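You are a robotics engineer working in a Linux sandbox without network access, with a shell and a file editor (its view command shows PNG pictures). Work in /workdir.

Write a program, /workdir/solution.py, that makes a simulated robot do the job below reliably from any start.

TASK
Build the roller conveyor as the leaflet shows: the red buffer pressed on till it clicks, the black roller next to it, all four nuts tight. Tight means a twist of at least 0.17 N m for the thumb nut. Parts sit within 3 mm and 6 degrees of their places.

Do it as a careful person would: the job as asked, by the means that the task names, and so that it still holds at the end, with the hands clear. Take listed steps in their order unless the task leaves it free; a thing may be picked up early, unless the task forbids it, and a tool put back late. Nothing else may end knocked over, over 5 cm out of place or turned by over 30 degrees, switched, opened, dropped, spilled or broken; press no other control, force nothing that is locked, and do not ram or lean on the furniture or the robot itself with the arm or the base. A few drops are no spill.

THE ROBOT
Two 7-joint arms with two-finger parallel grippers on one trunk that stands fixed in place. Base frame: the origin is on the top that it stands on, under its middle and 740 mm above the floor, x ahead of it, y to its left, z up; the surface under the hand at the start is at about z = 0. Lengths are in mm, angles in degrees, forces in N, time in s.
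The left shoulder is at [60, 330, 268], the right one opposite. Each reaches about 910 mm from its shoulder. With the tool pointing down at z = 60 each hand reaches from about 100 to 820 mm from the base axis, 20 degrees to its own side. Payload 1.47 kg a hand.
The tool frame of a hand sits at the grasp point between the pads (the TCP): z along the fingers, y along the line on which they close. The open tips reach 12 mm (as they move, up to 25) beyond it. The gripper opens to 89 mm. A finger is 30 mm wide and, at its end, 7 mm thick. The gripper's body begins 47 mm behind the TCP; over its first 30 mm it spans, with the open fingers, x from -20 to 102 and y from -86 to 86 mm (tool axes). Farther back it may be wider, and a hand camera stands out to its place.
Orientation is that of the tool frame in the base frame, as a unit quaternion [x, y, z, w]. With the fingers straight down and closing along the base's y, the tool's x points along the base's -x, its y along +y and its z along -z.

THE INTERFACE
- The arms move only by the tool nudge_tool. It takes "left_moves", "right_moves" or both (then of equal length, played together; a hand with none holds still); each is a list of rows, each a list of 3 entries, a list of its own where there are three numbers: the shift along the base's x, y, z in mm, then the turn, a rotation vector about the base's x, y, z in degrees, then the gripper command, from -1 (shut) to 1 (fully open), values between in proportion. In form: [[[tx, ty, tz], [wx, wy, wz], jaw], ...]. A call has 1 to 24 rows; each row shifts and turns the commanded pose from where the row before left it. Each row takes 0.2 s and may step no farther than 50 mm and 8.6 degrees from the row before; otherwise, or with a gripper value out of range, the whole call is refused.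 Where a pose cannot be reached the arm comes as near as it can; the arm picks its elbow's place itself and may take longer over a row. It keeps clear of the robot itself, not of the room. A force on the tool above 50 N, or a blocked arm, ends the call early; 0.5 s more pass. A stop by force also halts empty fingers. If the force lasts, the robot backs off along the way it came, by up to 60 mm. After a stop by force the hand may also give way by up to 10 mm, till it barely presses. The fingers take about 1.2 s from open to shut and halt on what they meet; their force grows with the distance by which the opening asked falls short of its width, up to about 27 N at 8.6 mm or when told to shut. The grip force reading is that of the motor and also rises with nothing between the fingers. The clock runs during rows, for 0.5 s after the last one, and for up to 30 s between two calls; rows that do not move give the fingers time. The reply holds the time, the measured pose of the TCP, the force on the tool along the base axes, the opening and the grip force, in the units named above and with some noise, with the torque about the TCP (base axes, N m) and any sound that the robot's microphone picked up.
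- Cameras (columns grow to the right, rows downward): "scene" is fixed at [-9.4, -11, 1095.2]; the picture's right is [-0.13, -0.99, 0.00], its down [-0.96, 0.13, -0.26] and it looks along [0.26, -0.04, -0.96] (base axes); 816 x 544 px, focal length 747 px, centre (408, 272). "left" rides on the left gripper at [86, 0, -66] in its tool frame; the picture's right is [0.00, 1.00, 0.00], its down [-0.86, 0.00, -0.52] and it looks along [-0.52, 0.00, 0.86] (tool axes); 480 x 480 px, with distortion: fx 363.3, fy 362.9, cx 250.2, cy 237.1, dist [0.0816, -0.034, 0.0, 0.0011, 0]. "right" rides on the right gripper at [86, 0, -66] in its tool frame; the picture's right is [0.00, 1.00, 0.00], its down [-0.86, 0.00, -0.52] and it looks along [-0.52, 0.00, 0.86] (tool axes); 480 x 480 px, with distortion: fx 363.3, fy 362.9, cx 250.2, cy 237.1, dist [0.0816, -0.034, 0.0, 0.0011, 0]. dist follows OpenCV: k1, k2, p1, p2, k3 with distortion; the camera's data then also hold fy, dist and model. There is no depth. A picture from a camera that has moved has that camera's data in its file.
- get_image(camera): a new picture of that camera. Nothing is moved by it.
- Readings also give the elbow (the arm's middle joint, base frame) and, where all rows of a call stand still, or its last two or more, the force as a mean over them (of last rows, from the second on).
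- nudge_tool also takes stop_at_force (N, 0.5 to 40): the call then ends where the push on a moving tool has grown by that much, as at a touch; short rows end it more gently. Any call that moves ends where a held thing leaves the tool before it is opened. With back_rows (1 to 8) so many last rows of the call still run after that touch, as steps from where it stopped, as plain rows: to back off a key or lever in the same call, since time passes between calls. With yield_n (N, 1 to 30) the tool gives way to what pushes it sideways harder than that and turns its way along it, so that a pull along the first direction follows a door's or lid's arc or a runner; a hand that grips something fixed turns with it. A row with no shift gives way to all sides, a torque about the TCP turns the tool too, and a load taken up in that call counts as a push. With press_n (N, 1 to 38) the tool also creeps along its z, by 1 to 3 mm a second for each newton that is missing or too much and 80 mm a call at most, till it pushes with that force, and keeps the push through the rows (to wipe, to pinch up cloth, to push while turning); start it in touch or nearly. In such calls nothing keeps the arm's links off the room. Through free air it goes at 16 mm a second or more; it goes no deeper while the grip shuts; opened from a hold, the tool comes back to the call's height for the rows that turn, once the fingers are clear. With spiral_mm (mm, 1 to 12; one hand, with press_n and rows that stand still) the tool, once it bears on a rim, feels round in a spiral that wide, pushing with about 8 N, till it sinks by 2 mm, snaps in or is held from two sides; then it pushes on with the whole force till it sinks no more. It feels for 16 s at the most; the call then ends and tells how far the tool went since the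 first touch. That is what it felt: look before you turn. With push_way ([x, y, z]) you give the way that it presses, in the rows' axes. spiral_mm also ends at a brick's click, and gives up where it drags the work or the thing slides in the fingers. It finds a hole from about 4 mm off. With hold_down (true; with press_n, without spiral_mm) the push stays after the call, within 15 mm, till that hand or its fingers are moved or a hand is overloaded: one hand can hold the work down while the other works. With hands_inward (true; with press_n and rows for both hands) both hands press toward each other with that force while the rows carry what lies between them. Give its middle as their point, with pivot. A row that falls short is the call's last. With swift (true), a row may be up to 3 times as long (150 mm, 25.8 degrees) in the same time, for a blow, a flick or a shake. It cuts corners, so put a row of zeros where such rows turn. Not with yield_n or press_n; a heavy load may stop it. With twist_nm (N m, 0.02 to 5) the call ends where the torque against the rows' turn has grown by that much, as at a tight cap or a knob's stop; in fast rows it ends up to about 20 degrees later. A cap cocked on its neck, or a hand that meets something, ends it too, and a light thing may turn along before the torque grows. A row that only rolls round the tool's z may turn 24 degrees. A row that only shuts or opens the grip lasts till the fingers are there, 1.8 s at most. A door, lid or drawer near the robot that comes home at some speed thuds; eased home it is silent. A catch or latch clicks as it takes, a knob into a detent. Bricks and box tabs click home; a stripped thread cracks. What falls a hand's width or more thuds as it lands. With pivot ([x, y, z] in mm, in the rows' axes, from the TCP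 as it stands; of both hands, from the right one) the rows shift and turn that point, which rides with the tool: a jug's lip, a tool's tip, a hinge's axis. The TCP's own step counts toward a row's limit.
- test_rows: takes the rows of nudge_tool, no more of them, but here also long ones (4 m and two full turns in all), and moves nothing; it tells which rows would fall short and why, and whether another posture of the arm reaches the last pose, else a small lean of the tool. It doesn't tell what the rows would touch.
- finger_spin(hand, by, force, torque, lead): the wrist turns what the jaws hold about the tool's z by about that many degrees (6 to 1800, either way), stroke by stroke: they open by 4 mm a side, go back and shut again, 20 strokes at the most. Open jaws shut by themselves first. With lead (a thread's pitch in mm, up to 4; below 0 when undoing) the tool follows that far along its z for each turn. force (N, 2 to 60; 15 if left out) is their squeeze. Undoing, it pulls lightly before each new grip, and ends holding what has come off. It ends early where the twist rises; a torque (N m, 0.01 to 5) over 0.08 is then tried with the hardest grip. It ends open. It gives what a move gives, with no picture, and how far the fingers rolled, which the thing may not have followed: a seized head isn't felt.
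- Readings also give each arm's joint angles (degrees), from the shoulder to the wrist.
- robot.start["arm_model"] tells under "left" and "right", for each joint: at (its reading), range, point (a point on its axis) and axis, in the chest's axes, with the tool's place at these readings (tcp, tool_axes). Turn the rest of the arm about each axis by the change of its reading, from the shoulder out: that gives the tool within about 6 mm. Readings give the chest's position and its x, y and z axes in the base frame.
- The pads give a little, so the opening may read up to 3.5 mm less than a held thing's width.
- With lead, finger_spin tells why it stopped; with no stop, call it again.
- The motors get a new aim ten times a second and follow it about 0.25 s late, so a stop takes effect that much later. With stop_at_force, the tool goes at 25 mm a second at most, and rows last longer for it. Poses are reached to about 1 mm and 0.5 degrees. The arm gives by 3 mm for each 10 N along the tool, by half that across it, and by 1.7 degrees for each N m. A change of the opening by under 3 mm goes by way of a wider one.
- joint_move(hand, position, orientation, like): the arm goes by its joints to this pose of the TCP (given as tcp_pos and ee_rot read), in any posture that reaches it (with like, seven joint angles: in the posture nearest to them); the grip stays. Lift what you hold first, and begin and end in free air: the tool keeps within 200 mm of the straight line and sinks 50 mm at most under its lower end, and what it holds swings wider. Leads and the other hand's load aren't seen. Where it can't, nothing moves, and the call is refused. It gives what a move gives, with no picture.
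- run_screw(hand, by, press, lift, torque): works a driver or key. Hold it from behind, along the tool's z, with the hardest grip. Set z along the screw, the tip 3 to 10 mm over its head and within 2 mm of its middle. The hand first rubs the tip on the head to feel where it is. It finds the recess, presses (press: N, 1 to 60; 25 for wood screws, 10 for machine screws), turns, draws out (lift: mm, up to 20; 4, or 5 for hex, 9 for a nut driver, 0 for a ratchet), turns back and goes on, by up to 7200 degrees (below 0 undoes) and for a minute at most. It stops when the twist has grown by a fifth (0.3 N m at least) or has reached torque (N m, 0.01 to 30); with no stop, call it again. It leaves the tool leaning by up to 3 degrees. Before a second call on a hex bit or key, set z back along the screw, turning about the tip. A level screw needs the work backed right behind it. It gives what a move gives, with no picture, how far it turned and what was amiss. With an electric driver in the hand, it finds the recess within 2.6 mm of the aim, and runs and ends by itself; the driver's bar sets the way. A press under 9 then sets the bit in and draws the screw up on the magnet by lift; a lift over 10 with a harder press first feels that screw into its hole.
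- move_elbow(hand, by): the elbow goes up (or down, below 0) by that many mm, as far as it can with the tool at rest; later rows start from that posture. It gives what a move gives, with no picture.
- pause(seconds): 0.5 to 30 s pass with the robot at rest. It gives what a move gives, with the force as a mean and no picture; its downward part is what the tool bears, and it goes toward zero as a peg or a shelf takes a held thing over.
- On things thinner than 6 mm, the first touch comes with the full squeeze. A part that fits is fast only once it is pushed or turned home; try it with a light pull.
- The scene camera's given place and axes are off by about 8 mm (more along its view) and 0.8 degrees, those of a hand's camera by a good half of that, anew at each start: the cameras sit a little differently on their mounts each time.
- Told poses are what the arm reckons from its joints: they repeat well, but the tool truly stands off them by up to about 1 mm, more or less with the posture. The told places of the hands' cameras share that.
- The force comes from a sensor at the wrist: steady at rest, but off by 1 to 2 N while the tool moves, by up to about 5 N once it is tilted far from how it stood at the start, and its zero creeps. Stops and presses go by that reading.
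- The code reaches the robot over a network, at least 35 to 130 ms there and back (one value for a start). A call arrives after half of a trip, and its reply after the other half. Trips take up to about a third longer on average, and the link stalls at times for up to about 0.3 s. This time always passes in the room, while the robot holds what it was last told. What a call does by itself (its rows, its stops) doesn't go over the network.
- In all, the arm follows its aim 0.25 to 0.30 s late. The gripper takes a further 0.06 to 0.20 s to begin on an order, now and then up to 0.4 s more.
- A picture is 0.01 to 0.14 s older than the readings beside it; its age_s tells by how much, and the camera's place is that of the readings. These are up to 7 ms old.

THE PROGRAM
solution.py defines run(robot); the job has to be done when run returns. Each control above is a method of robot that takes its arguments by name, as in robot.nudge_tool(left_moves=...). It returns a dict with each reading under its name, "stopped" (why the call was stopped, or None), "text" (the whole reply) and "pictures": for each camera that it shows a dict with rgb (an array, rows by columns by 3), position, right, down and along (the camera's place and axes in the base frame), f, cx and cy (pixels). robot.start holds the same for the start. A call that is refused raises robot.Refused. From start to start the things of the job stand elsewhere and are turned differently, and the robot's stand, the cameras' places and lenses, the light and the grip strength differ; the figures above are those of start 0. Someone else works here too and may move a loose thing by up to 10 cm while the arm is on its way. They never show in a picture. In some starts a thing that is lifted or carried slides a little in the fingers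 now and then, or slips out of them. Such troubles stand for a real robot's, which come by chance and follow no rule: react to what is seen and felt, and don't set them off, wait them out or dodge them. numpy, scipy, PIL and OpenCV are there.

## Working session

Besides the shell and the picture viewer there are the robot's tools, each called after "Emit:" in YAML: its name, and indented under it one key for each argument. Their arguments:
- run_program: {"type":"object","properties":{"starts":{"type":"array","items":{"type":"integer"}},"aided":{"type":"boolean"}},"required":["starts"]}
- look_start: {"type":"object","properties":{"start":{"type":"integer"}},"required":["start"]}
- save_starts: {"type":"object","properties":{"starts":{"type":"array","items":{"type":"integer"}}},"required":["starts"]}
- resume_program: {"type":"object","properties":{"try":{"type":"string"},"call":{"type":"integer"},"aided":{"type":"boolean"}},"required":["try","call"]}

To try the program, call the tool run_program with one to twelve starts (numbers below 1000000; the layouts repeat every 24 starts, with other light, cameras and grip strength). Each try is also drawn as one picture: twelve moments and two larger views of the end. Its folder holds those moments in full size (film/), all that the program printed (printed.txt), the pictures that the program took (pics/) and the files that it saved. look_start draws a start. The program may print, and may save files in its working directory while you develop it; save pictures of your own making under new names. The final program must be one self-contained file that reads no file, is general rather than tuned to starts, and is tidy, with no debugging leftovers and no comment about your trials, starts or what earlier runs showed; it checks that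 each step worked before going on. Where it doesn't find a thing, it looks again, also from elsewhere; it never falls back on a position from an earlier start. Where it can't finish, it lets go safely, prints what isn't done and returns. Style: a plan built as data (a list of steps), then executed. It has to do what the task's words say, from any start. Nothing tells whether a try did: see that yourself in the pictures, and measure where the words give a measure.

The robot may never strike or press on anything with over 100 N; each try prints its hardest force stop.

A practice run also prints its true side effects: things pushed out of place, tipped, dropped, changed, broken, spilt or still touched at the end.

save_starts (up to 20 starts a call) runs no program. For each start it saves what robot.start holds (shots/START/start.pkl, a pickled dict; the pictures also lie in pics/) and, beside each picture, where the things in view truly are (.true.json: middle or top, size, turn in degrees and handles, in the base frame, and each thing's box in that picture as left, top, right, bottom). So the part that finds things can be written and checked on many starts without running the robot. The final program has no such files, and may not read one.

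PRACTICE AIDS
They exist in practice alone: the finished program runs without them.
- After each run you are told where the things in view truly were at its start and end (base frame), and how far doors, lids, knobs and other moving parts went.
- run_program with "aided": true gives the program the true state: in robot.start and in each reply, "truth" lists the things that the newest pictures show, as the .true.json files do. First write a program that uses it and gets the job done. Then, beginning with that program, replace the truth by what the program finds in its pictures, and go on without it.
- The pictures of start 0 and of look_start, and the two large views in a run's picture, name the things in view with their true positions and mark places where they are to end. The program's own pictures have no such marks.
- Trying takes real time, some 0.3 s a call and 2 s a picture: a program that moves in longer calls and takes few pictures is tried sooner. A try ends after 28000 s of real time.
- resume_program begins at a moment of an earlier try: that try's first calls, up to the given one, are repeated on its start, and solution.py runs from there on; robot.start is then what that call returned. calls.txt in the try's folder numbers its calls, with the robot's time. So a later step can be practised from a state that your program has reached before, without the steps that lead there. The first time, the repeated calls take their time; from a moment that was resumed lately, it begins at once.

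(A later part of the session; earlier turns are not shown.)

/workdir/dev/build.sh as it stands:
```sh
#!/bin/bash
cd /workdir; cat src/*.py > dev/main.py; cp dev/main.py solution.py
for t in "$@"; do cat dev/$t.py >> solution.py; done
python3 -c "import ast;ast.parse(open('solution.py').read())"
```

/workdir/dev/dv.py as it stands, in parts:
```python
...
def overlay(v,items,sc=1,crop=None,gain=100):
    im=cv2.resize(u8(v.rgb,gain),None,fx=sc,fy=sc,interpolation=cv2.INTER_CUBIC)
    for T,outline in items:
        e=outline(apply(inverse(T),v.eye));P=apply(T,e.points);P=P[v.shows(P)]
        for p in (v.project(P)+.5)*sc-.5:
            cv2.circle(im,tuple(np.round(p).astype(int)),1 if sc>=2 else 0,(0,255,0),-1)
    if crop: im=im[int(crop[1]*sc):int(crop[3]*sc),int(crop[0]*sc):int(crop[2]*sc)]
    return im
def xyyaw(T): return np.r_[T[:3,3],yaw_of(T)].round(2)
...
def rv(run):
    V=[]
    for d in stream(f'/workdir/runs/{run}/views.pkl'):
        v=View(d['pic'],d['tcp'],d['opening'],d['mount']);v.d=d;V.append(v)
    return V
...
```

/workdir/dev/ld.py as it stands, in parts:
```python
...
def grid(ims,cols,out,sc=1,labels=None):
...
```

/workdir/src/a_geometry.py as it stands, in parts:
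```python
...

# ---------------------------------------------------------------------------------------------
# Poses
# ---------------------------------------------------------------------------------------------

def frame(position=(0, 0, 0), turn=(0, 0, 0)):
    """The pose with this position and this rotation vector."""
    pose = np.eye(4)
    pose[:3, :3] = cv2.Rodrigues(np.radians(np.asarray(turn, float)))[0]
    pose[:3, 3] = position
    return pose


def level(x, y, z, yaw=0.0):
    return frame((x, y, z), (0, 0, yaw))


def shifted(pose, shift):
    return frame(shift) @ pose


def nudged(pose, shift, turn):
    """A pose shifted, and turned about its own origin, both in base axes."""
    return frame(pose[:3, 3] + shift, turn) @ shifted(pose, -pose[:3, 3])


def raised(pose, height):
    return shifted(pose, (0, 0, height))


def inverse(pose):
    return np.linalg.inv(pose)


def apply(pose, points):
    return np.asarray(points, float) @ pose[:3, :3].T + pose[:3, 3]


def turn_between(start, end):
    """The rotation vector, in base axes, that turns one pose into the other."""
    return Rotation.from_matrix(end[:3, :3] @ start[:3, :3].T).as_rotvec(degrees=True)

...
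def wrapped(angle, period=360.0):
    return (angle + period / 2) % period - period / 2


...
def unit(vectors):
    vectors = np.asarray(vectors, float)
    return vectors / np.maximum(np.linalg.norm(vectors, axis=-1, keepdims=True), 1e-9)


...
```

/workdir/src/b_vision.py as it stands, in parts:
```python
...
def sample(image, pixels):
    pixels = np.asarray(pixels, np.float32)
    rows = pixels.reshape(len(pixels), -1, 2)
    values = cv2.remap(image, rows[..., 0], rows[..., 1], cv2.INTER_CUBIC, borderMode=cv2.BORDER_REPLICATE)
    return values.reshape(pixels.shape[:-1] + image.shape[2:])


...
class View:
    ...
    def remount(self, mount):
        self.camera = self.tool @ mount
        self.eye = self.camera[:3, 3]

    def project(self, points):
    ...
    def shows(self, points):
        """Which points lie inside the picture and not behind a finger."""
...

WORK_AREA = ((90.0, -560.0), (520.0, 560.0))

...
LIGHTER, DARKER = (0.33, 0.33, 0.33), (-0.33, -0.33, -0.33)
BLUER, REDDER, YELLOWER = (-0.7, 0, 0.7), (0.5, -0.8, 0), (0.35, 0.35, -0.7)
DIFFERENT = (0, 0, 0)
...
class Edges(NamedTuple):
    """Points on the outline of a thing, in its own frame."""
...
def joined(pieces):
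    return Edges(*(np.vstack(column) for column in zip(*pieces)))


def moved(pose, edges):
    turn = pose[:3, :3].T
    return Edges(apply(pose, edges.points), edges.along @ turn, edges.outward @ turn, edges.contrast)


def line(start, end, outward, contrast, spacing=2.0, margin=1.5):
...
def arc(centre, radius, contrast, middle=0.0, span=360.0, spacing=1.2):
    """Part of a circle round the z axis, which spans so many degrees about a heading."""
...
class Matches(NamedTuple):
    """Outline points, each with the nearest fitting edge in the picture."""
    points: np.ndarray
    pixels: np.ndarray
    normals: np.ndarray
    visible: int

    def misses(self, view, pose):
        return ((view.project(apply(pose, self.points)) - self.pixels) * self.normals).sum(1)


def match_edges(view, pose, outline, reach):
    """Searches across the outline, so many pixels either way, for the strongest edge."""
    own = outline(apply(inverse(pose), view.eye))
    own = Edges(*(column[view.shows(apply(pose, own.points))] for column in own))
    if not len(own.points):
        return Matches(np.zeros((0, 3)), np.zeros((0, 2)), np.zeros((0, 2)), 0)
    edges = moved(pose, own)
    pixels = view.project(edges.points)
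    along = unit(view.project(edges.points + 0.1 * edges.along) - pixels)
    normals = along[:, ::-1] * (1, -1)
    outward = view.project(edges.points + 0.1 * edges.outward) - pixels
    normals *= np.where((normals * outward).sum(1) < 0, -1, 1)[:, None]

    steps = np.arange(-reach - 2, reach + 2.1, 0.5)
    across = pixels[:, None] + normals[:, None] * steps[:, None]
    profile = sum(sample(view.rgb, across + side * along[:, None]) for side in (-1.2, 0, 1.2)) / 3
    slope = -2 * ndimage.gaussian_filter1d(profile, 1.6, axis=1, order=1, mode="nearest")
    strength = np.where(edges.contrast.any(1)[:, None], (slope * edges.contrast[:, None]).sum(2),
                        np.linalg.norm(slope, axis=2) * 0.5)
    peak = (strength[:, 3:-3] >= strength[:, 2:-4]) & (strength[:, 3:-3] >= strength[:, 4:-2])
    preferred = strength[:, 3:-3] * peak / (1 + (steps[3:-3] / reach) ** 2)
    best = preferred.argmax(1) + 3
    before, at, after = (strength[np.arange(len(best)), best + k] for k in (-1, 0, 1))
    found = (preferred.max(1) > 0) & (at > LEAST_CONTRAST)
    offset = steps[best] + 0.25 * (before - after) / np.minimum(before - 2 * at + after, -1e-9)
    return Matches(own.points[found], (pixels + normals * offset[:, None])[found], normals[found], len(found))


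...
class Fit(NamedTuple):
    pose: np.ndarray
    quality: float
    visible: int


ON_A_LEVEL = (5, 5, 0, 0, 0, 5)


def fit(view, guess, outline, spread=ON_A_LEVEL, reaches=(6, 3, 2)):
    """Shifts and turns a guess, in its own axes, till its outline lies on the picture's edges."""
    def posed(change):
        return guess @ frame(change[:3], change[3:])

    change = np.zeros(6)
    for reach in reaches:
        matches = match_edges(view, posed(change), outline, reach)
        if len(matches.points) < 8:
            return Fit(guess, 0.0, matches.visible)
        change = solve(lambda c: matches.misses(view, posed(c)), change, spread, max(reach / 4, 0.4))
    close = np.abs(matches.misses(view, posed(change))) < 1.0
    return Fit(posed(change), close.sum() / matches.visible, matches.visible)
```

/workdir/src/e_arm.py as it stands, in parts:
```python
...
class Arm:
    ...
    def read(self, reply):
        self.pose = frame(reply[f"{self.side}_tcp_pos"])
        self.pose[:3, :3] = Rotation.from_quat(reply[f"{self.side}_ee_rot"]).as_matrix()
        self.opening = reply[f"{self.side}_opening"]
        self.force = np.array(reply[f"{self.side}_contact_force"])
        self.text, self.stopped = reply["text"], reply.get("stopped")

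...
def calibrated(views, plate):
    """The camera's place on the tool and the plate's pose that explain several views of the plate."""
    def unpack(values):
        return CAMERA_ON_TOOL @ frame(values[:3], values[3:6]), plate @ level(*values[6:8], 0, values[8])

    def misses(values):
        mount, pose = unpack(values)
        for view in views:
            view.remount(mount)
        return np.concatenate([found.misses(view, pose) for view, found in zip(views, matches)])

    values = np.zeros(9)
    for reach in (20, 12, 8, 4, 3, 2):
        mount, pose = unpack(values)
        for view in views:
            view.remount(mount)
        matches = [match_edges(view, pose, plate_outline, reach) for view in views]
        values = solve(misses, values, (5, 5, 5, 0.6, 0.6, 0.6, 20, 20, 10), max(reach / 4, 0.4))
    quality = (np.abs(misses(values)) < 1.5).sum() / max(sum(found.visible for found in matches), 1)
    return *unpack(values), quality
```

View /workdir/view/a.png

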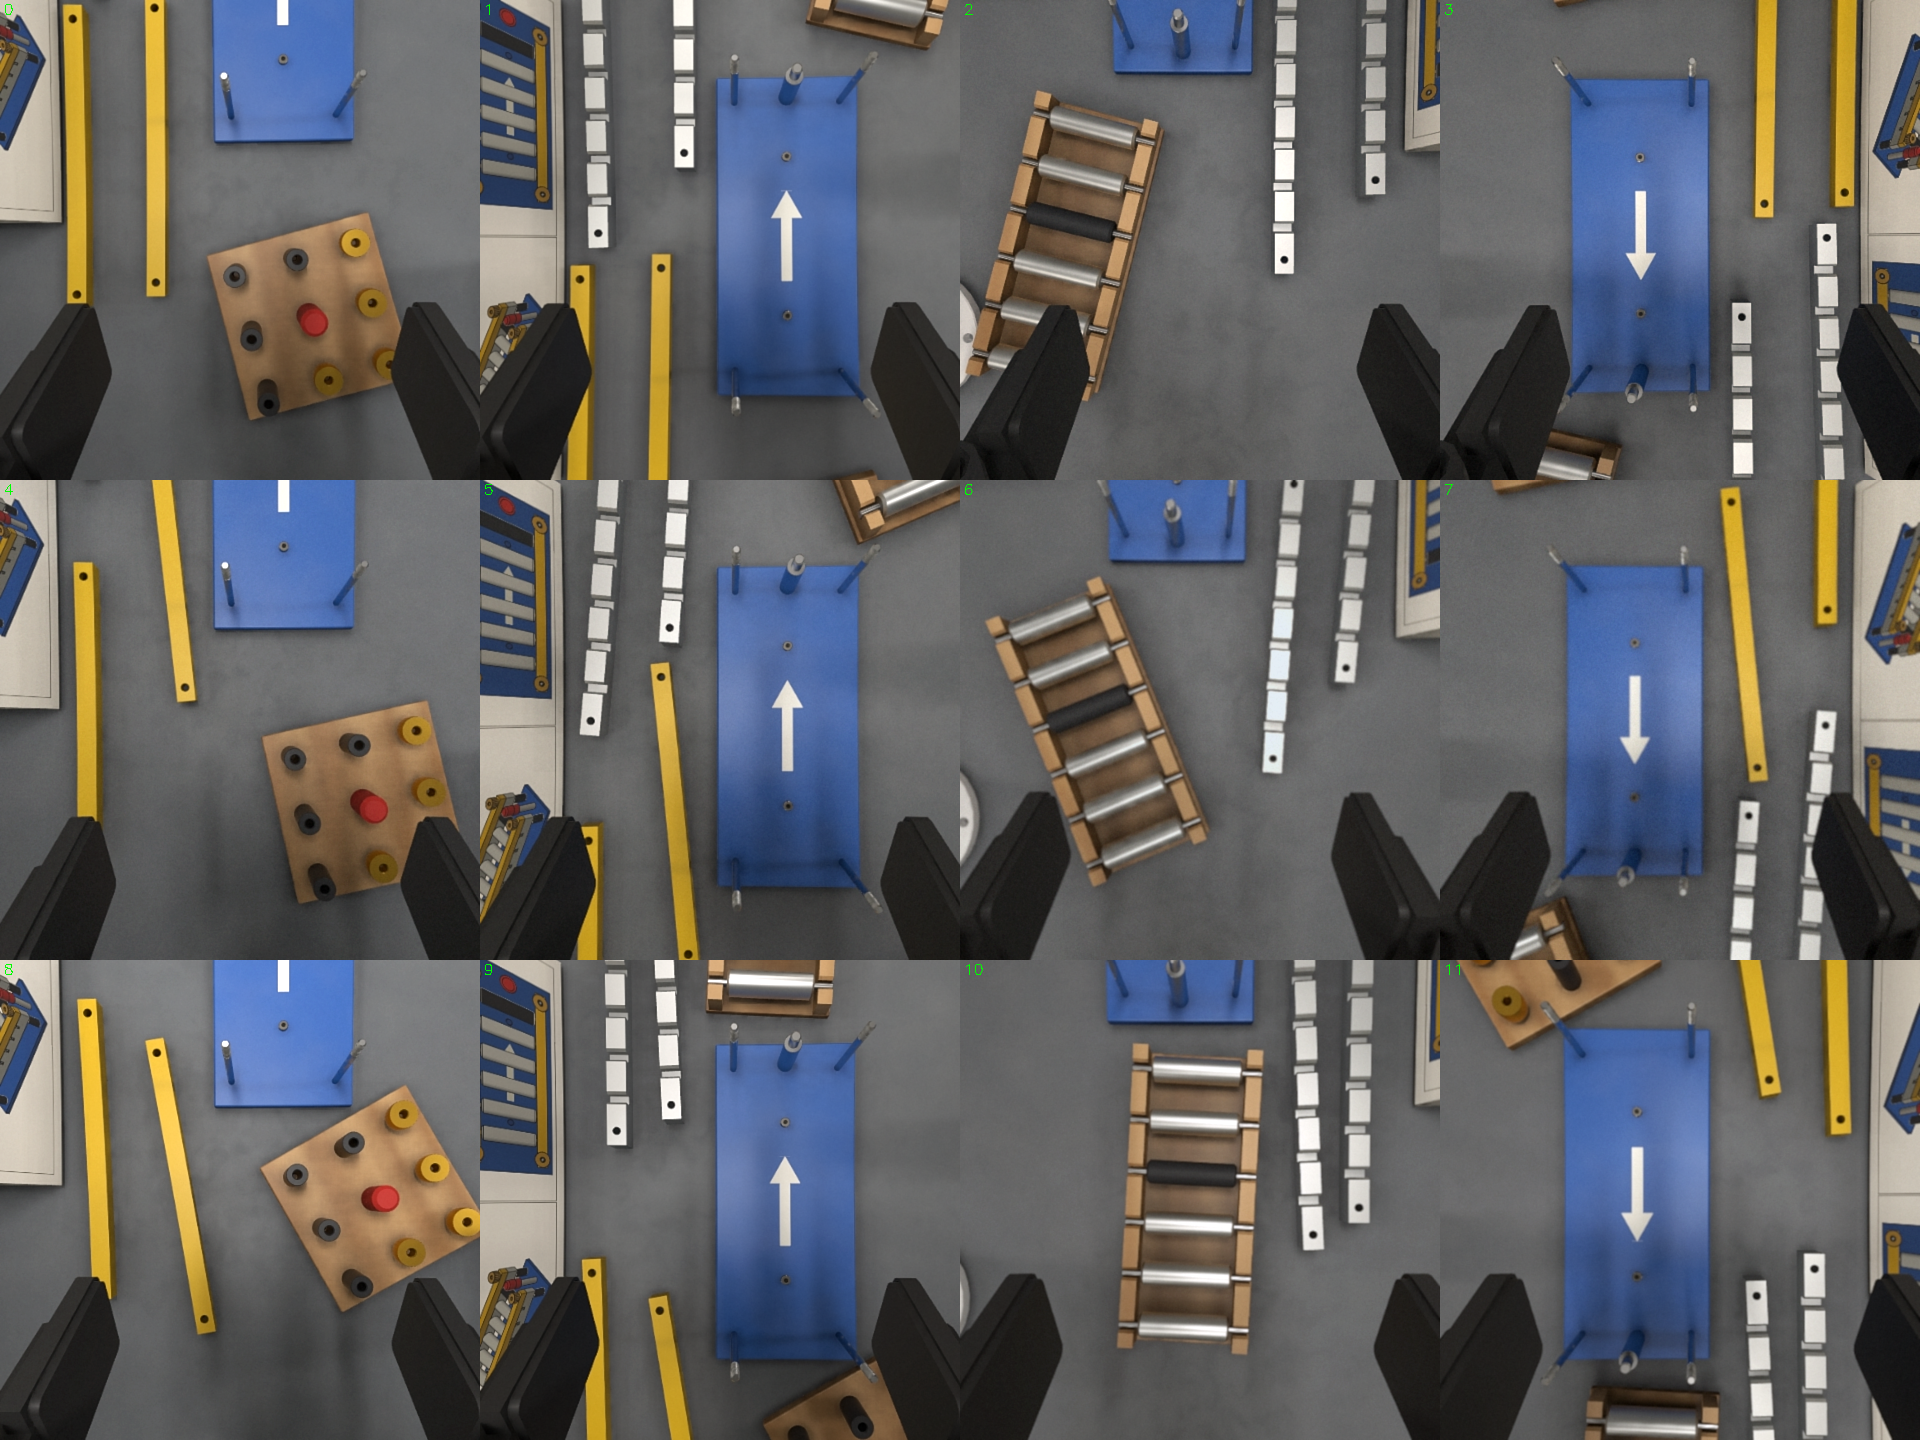

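```bash
cd /workdir && python3 - <<'E'
s=open('src/a_geometry.py').read()
i=s.index('# ---------------------------------------------------------------------------------------------\n# The gripper')
s=s[:i]+'''# ---------------------------------------------------------------------------------------------
# The gripper
# ---------------------------------------------------------------------------------------------

FULL_OPENING = 89.0
TIP_REACH = 24.5
CAMERA_ON_TOOL = frame((86.4, 0, -66)) @ frame(turn=(0, 0, 90)) @ frame(turn=(-31.15, 0, 0))
# A finger with its links, as slabs: half width, thickness, and from where to where behind the tip.
FINGER = ((15, 7, 0, 6.5), (15, 14.5, 6.5, 40), (17, 21, 40, 47), (19, 27, 47, 52), (19, 34, 52, 57),
          (19, 42, 57, 60), (19, 52, 60, 100))
PALM_AND_WRIST = (((-24, -46, -200), (30, 46, -46)), ((-42, -50, -300), (42, 50, -77)),
                  ((0, -20, -100), (102, 20, -47)))


def tip_reach(opening):
    """How far the finger tips, which swing on links, reach beyond the TCP."""
    return TIP_REACH - 55 + math.sqrt(55 ** 2 - (opening / 2 - 9) ** 2)


def finger_boxes(opening):
    """Boxes (lowest corner, highest corner) in the tool frame that enclose both fingers."""
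    inner, tip = opening / 2, tip_reach(opening)
    boxes = []
    for half_width, thickness, start, end in FINGER:
        boxes.append(((-half_width, inner, tip - end), (half_width, inner + thickness, tip - start)))
        boxes.append(((-half_width, -inner - thickness, tip - end), (half_width, -inner, tip - start)))
    return np.array(boxes, float)


def hand_boxes(opening):
    return np.vstack([finger_boxes(opening), PALM_AND_WRIST])


def clearance(tool, opening, obstacles):
    """The least distance from the hand, on its way down to a pose, to the table and to obstacle points."""
    boxes = hand_boxes(opening)
    corners = np.array([[box[i][0], box[j][1], box[k][2]] for box in boxes for i, j, k in np.ndindex(2, 2, 2)])
    least = apply(tool, corners)[:, 2].min()
    near = obstacles[np.linalg.norm(obstacles[:, :2] - tool[:2, 3], axis=1) < 230]
    points = apply(inverse(tool), near)
    for low, high in boxes:
        outside = np.maximum(np.maximum(low - points, points - high), 0)
        outside[:, 2] *= points[:, 2] > high[2]
        least = min(least, np.linalg.norm(outside, axis=1).min(initial=99))
    return float(least)


'''
open('src/a_geometry.py','w').write(s)

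s=open('src/b_vision.py').read()
i=s.index('WORK_AREA =');j=s.index('# ---------------------------------------------------------------------------------------------\n# Fitting')
s=s[:i]+'''WORK_AREA = ((40.0, -640.0), (600.0, 640.0))


class TopView:
    """What a view shows of a level plane over the work area: rows go along x, columns along y."""

    def __init__(self, view, height, step):
        (x0, y0), (x1, y1) = WORK_AREA
        reach = 1.7 * (view.eye[2] - height)
        self.step = step
        self.corner = np.maximum([x0, y0], view.eye[:2] - reach)
        end = np.maximum(np.minimum([x1, y1], view.eye[:2] + reach), self.corner + 20 * step)
        x, y = np.meshgrid(*(np.arange(a, b, step) for a, b in zip(self.corner, end)), indexing="ij")
        points = np.stack([x, y, np.full_like(x, height)], -1)
        pixels_a_step = step * view.focal[0] / (view.eye[2] - height)
        self.rgb = sample(cv2.GaussianBlur(view.rgb, (0, 0), max(0.4 * pixels_a_step, 0.6)), view.project(points))
        self.shown = view.shows(points).astype(np.float32)

    def edge_directions(self):
        """For each cell, the cosine and sine of twice the direction of its edge, faded where that is faint."""
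        dx, dy = (cv2.Sobel(self.rgb, -1, i, 1 - i, scale=1 / 8) for i in (0, 1))
        xx, yy, xy = ((a * b).mean(2) for a, b in ((dx, dx), (dy, dy), (dx, dy)))
        weight = cv2.erode(self.shown, np.ones((3, 3))) / (xx + yy + 0.03 ** 2)
        return (xx - yy) * weight, 2 * xy * weight

    def stamp(self, points, values):
        """A kernel that holds values at points, which are given relative to its middle."""
        half = math.ceil(np.abs(points[:, :2]).max() / self.step)
        kernel = np.zeros((2 * half + 1, 2 * half + 1), np.float32)
        np.add.at(kernel, tuple(np.round(points[:, :2] / self.step).astype(int).T + half), values)
        return kernel

    def gather(self, image, points, values=1.0):
        """For each cell, the weighted mean of an image at points round it."""
        return cv2.filter2D(image, -1, self.stamp(points, values / len(points)), borderType=cv2.BORDER_CONSTANT)

    def peaks(self, response, least, apart):
        """The cells where a response has a local peak, the highest first."""
        highest = ndimage.maximum_filter(response, int(2 * apart / self.step) | 1)
        cells = np.argwhere((response >= highest) & (response > least))
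        return sorted(map(tuple, cells), key=lambda cell: -response[cell])


'''+s[j:]
s=s.replace('''    visible: int

    def misses''','''    lengthwise: np.ndarray
    found: np.ndarray

    def misses''')
s=s.replace('''        return ((view.project(apply(pose, self.points)) - self.pixels) * self.normals).sum(1)
''','''        misses = ((view.project(apply(pose, self.points)) - self.pixels) * self.normals).sum(1)
        return np.where(self.found, misses, 99.0)

    def quality(self, view, pose):
        """The share of points that lie on an edge: of the lengthwise or of the others, whichever is less."""
        close = np.abs(self.misses(view, pose)) < 1.2
        return min(close[group].sum() / (group.sum() + 2) for group in (self.lengthwise, ~self.lengthwise))
''')
s=s.replace('''    if not len(own.points):
        return Matches(np.zeros((0, 3)), np.zeros((0, 2)), np.zeros((0, 2)), 0)
''','''    if len(own.points) < 12:
        return None
''')
s=s.replace("    return Matches(own.points[found], (pixels + normals * offset[:, None])[found], normals[found], len(found))",
"    pixels = pixels + normals * np.where(found, offset, 0)[:, None]\n    return Matches(own.points, pixels, normals, np.abs(own.along[:, 0]) > 0.7, found)")
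s=s.replace('''    quality: float
    visible: int
''','''    quality: float
''')
s=s.replace('''        if len(matches.points) < 8:
            return Fit(guess, 0.0, matches.visible)
''','''        if matches is None:
            return Fit(guess, 0.0)
''')
s=s.replace('''    close = np.abs(matches.misses(view, posed(change))) < 1.0
    return Fit(posed(change), close.sum() / matches.visible, matches.visible)
''','''    return Fit(posed(change), matches.quality(view, posed(change)))
''')
s=s.replace('''ON_A_LEVEL = (5, 5, 0, 0, 0, 5)


def fit(view, guess, outline, spread=ON_A_LEVEL, reaches=(6, 3, 2)):
    """Shifts and turns a guess, in its own axes, till its outline lies on the picture's edges."""
    def posed(change):
        return guess @ frame(change[:3], change[3:])
''','''def fit(view, guess, outline, spread, reaches=(6, 3, 2), axes=np.eye(4)):
    """Shifts and turns a guess, along and about some axes, till its outline lies on the picture's edges."""
    def posed(change):
        return nudged(guess, axes[:3, :3] @ change[:3], axes[:3, :3] @ change[3:])
''')
open('src/b_vision.py','w').write(s)
s=open('src/e_arm.py').read()
s=s.replace("    quality = (np.abs(misses(values)) < 1.5).sum() / max(sum(found.visible for found in matches), 1)\n    return *unpack(values), quality","    return *unpack(values), np.mean(np.abs(misses(values)) < 1.5)")
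s=s.replace("plate_outline","PLATE.outline")
open('src/e_arm.py','w').write(s)
E
cat > src/c_shapes.py <<'E'
# ---------------------------------------------------------------------------------------------
# Shapes. An outline is a function of where the eye is in the thing's own frame.
# ---------------------------------------------------------------------------------------------

class Surface(NamedTuple):
    points: np.ndarray
    normals: np.ndarray


def together(*surfaces):
    return Surface(*(np.vstack(column) for column in zip(*surfaces)))


def box_surface(low, high):
    grids = [np.linspace(a, b, math.ceil((b - a) / 4) + 1) for a, b in zip(low, high)]
    faces = []
    for axis, end in np.ndindex(3, 2):
        face = [grid[[-end]] if i == axis else grid for i, grid in enumerate(grids)]
        points = np.stack(np.meshgrid(*face), -1).reshape(-1, 3)
        faces.append(Surface(points, np.tile(np.eye(3)[axis] * (2 * end - 1), (len(points), 1))))
    return together(*faces)


def polygon(corners, height, contrast, spacing=2.0):
    """The sides of a level polygon whose corners run anticlockwise."""
    corners = [np.array([*corner, height], float) for corner in corners]
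    return [line(a, b, np.cross(unit(b - a), (0, 0, 1)), contrast, spacing)
            for a, b in zip(corners, corners[1:] + corners[:1])]


def rectangle(x0, x1, y0, y1, height, contrast, spacing=2.0):
    return polygon(((x0, y0), (x1, y0), (x1, y1), (x0, y1)), height, contrast, spacing)


def faces(side, eye):
    return side.outward[0] @ (eye - side.points[0]) > 0


def silhouette(sides, depth, eye):
    """The top sides of a block, with those that face the eye moved down to its foot."""
    return [moved(frame((0, 0, -depth)), side) if faces(side, eye) else side for side in sides]


class Turned:
    """A turned part, given by its rings (height, radius) along its axis, and the holes in its ends."""

    def __init__(self, rings, contrast, holes=(0, 0), axis=np.eye(4)):
        self.rings, self.contrast, self.holes, self.axis = np.array(rings, float), contrast, holes, axis
        self.profile = np.vstack([(rings[0][0], 0), rings, (rings[-1][0], 0)])
        self.slopes = unit(np.diff(self.profile, axis=0) * (1, -1))

    def normals(self, face, outward):
        return outward * self.slopes[face, 0] + (0, 0, self.slopes[face, 1])

    def outline(self, eye):
        eye = apply(inverse(self.axis), eye)
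        pieces = [self.rim(index, eye) for index in range(len(self.rings))]
        pieces += [side for face in range(1, len(self.rings)) for side in self.flanks(face, eye)]
        for hole, (height, _), sign in zip(self.holes, self.rings[[0, -1]], (-1, 1)):
            if hole and sign * (eye[2] - height) > 0.3 * np.linalg.norm(eye):
                pieces.append(arc((0, 0, height), hole, DARKER))
        edges = joined(pieces)
        rays = edges.points[:, None] + unit(eye - edges.points)[:, None] * np.geomspace(0.5, 60, 14)[:, None]
        radius = np.interp(rays[..., 2], *self.rings.T, left=0, right=0)
        hidden = (np.linalg.norm(rays[..., :2], axis=2) < radius - 0.15).any(1)
        return moved(self.axis, Edges(*(column[~hidden] for column in edges)))

    def rim(self, index, eye):
        """What shows of a ring: it is a silhouette where one face next to it is in view, a crease where both are."""
        circle = arc((0, 0, self.rings[index, 0]), self.rings[index, 1], self.contrast)
        normals = [self.normals(face, circle.outward) for face in (index, index + 1)]
        below, above = ((normal * (eye - circle.points)).sum(1) > 0 for normal in normals)
        convex = np.linalg.det(self.slopes[index:index + 2]) > 0
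        contrast = np.where((below & above)[:, None], DIFFERENT, circle.contrast)
        edges = Edges(circle.points, circle.along, unit(sum(normals)), contrast)
        return Edges(*(column[(below | above) & convex] for column in edges))

    def flanks(self, face, eye):
        (z0, r0), (z1, r1) = self.profile[face:face + 2]
        sideways, upward = self.slopes[face]
        reach = sideways * math.hypot(eye[0], eye[1])
        offset = sideways * r0 - upward * (eye[2] - z0)
        if z1 - z0 < 4 or abs(offset) >= 0.95 * reach:
            return []
        angles = math.atan2(eye[1], eye[0]) + np.array([-1, 1]) * math.acos(offset / reach)
        outwards = np.stack([np.cos(angles), np.sin(angles), 0 * angles], 1)
        return [line(r0 * out + (0, 0, z0), r1 * out + (0, 0, z1), out, self.contrast) for out in outwards]

    def surface(self):
        bands = []
        for face, (start, end) in enumerate(zip(self.profile, self.profile[1:])):
            for height, radius in np.linspace(start, end, math.ceil(math.dist(start, end) / 4) + 1):
                circle = arc((0, 0, height), max(radius, 0.1), DIFFERENT, spacing=4)
                bands.append(Surface(circle.points, self.normals(face, circle.outward)))
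        points, normals = together(*bands)
        return Surface(apply(self.axis, points), normals @ self.axis[:3, :3].T)


def hue_within(least, most, saturation):
    def coloured(hsv):
        return (wrapped(hsv[..., 0] - least - 180) + 180 < most - least) & (hsv[..., 1] > saturation)
    return coloured


def grey_within(least, most):
    def coloured(hsv):
        return (hsv[..., 1] * hsv[..., 2] < 0.12 + 0.25 * hsv[..., 2]) & (least < hsv[..., 2]) & (hsv[..., 2] < most)
    return coloured


# ---------------------------------------------------------------------------------------------
# The kit
# ---------------------------------------------------------------------------------------------

PLATE_TOP = 8.0
STUDS = ((-118.0, 46.0), (118.0, 46.0), (-118.0, -46.0), (118.0, -46.0))
STUD_TOP = 86.0
POST, POST_SHOULDER, POST_TOP = (122.0, 0.0), 50.0, 62.0
NOTCHES = (-90.0, -54.0, -18.0, 18.0, 54.0, 90.0)
BAR_HOLES = (118.0, -118.0)
BOARD_TOP, BOARD_HALF, PEG_PITCH, PEG_TOP = 9.0, 73.0, 52.0, 20.0
CRADLE_TOP, CRADLE_AXLES, CRADLE_SIDES = 22.0, 18.0, (-46.5, 46.5)
CRADLE_SLOTS = (-105.0, -63.0, -21.0, 21.0, 63.0, 105.0)
LEAFLET_HALF, LEAFLET_SLOPE = 205.0, 0.55
ALONG_X = frame(turn=(0, 90, 0))


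def plate_outline(eye):
    arrow = ((-40, -4.8), (16, -4.8), (16, -13.8), (40, 0), (16, 13.8), (16, 4.8), (-40, 4.8))
    sides = rectangle(-139.8, 139.8, -61.8, 61.8, PLATE_TOP - 1.3, BLUER, 5)
    return joined(polygon(arrow, PLATE_TOP + 0.1, (0.6, 0.3, 0)) + silhouette(sides, 5.5, eye))


def notched(half_length, notches, half_notch):
    ends = [-half_length] + [notch + side for notch in notches for side in (-half_notch, half_notch)] + [half_length]
    return list(zip(ends[::2], ends[1::2]))


def bar_holes(height):
    return [arc((x, 0, height), 3.5, DARKER, spacing=0.8) for x in BAR_HOLES]


def rail_outline(eye):
    lands = notched(130.0, NOTCHES, 5.2)
    return joined(bar_holes(11) + [side for x0, x1 in lands for side in rectangle(x0, x1, -8, 8, 11, LIGHTER, 3)])


def guide_outline(eye):
    return joined(bar_holes(7) + silhouette(rectangle(-130, 130, -8, 8, 7, YELLOWER, 3), 14, eye))


def cradle_outline(eye):
    return joined([side for x0, x1 in notched(124.0, CRADLE_SLOTS, 6) for y in CRADLE_SIDES
                   for side in rectangle(x0, x1, y - 6.5, y + 6.5, CRADLE_TOP, (0.5, 0.2, -0.3), 3)])


def board_outline(eye):
    sides = rectangle(-BOARD_HALF, BOARD_HALF, -BOARD_HALF, BOARD_HALF, BOARD_TOP - 0.5, (0.6, 0, -0.6), 3)
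    return joined(silhouette(sides, BOARD_TOP - 1, eye))


def leaflet_outline(eye):
    foot = line((-LEAFLET_HALF, 0, 1), (LEAFLET_HALF, 0, 1), (0, -1, 0), LIGHTER, 8)
    return joined([foot] + [line((x, 0, 0), (x, 40 * LEAFLET_SLOPE, 40), (x, 0, 0) / np.abs(x), LIGHTER)
                            for x in (-LEAFLET_HALF, LEAFLET_HALF)])


def leaflet_surface():
    x, z = (grid.ravel() for grid in np.meshgrid(np.linspace(-LEAFLET_HALF, LEAFLET_HALF, 83), np.arange(0, 150, 3)))
    return Surface(np.stack([x, z * LEAFLET_SLOPE, z], 1), np.tile(unit((0, -1, LEAFLET_SLOPE)), (len(x), 1)))


def pin(x, y, bottom, top, radius):
    return Turned(((bottom, radius), (top, radius)), DIFFERENT, axis=frame((x, y, 0))).surface()


@dataclass(frozen=True, eq=False)
class Kind:
    """What a kind of thing looks like, and at which heights its middle is when it lies about."""
    name: str
    outline: Callable
    surface: Surface
    coloured: Callable
    heights: tuple
    period: float = 180.0

    @classmethod
    def turned(cls, name, shape, coloured, heights, period=0.0):
        return cls(name, shape.outline, shape.surface(), coloured, heights, period)


WOOD = hue_within(15, 38, 0.3)
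ROLLER_RINGS = ((-53, 3), (-37, 3), (-37, 7.5), (-34.5, 9.5), (34.5, 9.5), (37, 7.5), (37, 3), (53, 3))

PLATE = Kind("base plate", plate_outline,
             together(box_surface((-140, -62, 0), (140, 62, PLATE_TOP)), pin(*POST, PLATE_TOP, POST_TOP, 7),
                      *(pin(*stud, PLATE_TOP, STUD_TOP, 3) for stud in STUDS)),
             hue_within(200, 240, 0.3), (0,), 360.0)
BOARD = Kind("peg board", board_outline,
             box_surface((-BOARD_HALF, -BOARD_HALF, 0), (BOARD_HALF, BOARD_HALF, BOARD_TOP)), WOOD, (0,), 90.0)
CRADLE = Kind("roller cradle", cradle_outline,
              together(*(box_surface((-124, y - 6.5, 0), (124, y + 6.5, CRADLE_TOP)) for y in CRADLE_SIDES)),
              WOOD, (0,))
LEAFLET = Kind("leaflet", leaflet_outline, leaflet_surface(), grey_within(1.1, 9), (0,), 360.0)
SLEEVE = Kind.turned("leg sleeve", Turned(((-15, 9), (15, 9)), DARKER, (4, 4)), grey_within(0, 0.9), (24, 15))
NUT = Kind.turned("thumb nut", Turned(((-8, 8), (-4, 8), (-4, 12), (8, 12)), YELLOWER, (3.8, 3.8)),
                  hue_within(33, 60, 0.55), (17, 8))
BUFFER = Kind.turned("red buffer", Turned(((-16, 11), (12, 11), (16, 8)), REDDER, (4.4, 0)),
                     hue_within(-15, 14, 0.5), (25, 16))
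RAIL = Kind("side rail", rail_outline, box_surface((-130, -8, -11), (130, 8, 11)), grey_within(0.6, 9), (11,))
GUIDE = Kind("guide bar", guide_outline, box_surface((-130, -8, -7), (130, 8, 7)), hue_within(36, 60, 0.55), (7,))
ROLLER = Kind.turned("steel roller", Turned(ROLLER_RINGS, DIFFERENT, axis=ALONG_X), grey_within(0.75, 9),
                     (CRADLE_AXLES, 9.5), 180.0)
BRAKE = Kind.turned("black roller", Turned(ROLLER_RINGS, DIFFERENT, axis=ALONG_X), grey_within(0, 0.75),
                    (CRADLE_AXLES, 9.5), 180.0)


E
dev/build.sh; cd dev; cat > t3.py <<'E'
from dv import *
from scipy.optimize import least_squares
A=rv('011_start21');B=rv('013_start21');C=rv('010_start21');D=rv('009_start21')
for v in D: v.remount(A[0].d['mount'])
def tune(name,mk,p0,items,spread):
    p=np.array(p0,float);poses=[T for v,T in items]
    for it,reach in enumerate((5,3,3,2,2)):
        # secant: shape parameters by finite differences of the summed robust cost
        def cost(p,upd=False):
            o=mk(*p).outline;c=0;n=0;q=[]
            for i,(v,T) in enumerate(items):
                f=fit(v,poses[i],o,spread,(3,2));m=match_edges(v,f.pose,o,3);r=m.misses(v,f.pose)
                c+=np.minimum(r**2,1.5).mean();q.append(f.quality)
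                if upd:poses[i]=f.pose
            return (c/len(items),q) if upd else c/len(items)
        c0,q=cost(p,True)
        st=(1,.6,.4,.25,.15)[it]
        for k in range(len(p)):
            for s in(1,-1):
                ok=False
                while True:
                    p2=p.copy();p2[k]+=s*st;c=cost(p2)
                    if c<c0-1e-3:p,c0,ok=p2,c,True
                    else:break
                if ok:break
    print(name,p,round(c0,3),np.round(q,2));print('   ',[list(xyyaw(T)[:2]) for T in poses])
    return [(v,T,mk(*p).outline) for (v,_),T in zip(items,poses)]
XY=(5,5,0,0,0,0);out=[]
def held(v,d): return v.tool@frame((0,0,d),(0,180,0))
out+=tune('buffer',lambda r,z1,z2,r2:Turned(((-16,r),(z1,r),(z2,r2)),REDDER,(4.4,0)),(11,12,16,8),[(v,level(328.4,313,25)) for v in(B[1],B[0],A[0],A[1],D[10],D[11])]+[(B[3],held(B[3],16.6))],XY)[:1]
out+=tune('nut',lambda r,z1,rc,h,zt:Turned(((-8,rc),(z1,rc),(z1,r),(zt,r)),YELLOWER,(h,h)),(12,-4,8,3.8,8),[(A[20],level(282,256,17)),(A[21],held(A[21],18.9)),(D[10],level(282,256,17)),(D[11],level(282,256,17)),(D[11],level(277,308,17)),(B[1],level(277,308,17)),(A[0],level(324,364,17)),(A[0],level(282,256,17))],XY)[:2]
out+=tune('sleeve',lambda r,h,zb,zt:Turned(((zb,r),(zt,r)),DARKER,(h,h)),(9,4,-15,15),[(D[10],level(333,261,24)),(D[10],level(385,266,24)),(D[11],level(385,266,24)),(D[16],level(385,266,24)),(D[19],level(380,318,24)),(D[22],level(375,369,24)),(D[12],held(D[12],21))],XY)[-1:]
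R=lambda e,a,ra,b,rb,r:Turned(((-e,r),(-a,r),(-a,ra),(-b,rb),(b,rb),(a,ra),(a,r),(e,r)),DIFFERENT,axis=ALONG_X)
hr=lambda v:v.tool@frame((0,0,17),(0,180,0))
out+=tune('roller',R,(53,37,7.5,34.5,9.5,3),[(C[26],level(297,-191,18,-1)),(C[26],level(296,-233,18,-1)),(C[33],level(295,-275,18,-1)),(C[27],hr(C[27])),(C[34],hr(C[34])),(C[30],hr(C[30])),(C[36],level(302,-45,54,0)),(C[36],level(302,-9,54,0))],(5,5,0,0,0,3))[0:5:2]
ims=[]
for v,T,o in out:
    c=v.project(T[:3,3]);h=130 if len(ims)>3 else 65;x0,y0=int(np.clip(c[0]-h,0,480-2*h)),int(np.clip(c[1]-h,0,480-2*h))
    ims.append(overlay(v,[(T,o)],230/h,(x0,y0,x0+2*h,y0+2*h),130))
grid(ims,4,'a')
E
time python3 t3.py
```

```text
buffer [10.85 12.55 15.6   8.  ] 0.403 [0.89 0.83 0.76 0.85 0.7  0.41 0.58]
    [[np.float64(328.59), np.float64(313.1)], [np.float64(328.4), np.float64(312.66)], [np.float64(328.21), np.float64(312.65)], [np.float64(328.43), np.float64(312.66)], [np.float64(328.52), np.float64(313.04)], [np.float64(328.47), np.float64(312.66)], [np.float64(301.31), np.float64(-78.21)]]
nut [11.45 -3.35  8.15  4.05  7.75] 0.403 [0.69 0.59 0.8  0.76 0.75 0.73 0.81 0.76]
    [[np.float64(281.8), np.float64(255.89)], [np.float64(255.97), np.float64(162.42)], [np.float64(281.56), np.float64(256.04)], [np.float64(281.74), np.float64(255.55)], [np.float64(277.01), np.float64(307.07)], [np.float64(276.7), np.float64(307.96)], [np.float64(323.61), np.float64(364.44)], [np.float64(281.21), np.float64(256.25)]]
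sleeve [  8.75   3.5  -13.8   15.  ] 0.28 [0.92 0.93 0.89 0.9  0.86 0.79 0.73]
    [[np.float64(333.32), np.float64(259.99)], [np.float64(384.77), np.float64(264.83)], [np.float64(384.41), np.float64(263.99)], [np.float64(385.05), np.float64(264.77)], [np.float64(380.34), np.float64(316.47)], [np.float64(375.6), np.float64(368.34)], [np.float64(346.23), np.float64(161.75)]]
roller [53.   36.4   8.05 34.35  9.95  2.  ] 0.442 [0.79 0.75 0.84 0.81 0.66 0.73 0.76 0.7 ]
    [[np.float64(297.29), np.float64(-191.07)], [np.float64(296.4), np.float64(-233.07)], [np.float64(295.44), np.float64(-275.32)], [np.float64(301.77), np.float64(133.4)], [np.float64(303.24), np.float64(-46.53)], [np.float64(300.83), np.float64(61.09)], [np.float64(302.78), np.float64(-45.64)], [np.float64(301.58), np.float64(-8.65)]]
real	0m39.923s
user	0m38.850s
sys	0m0.418s
```

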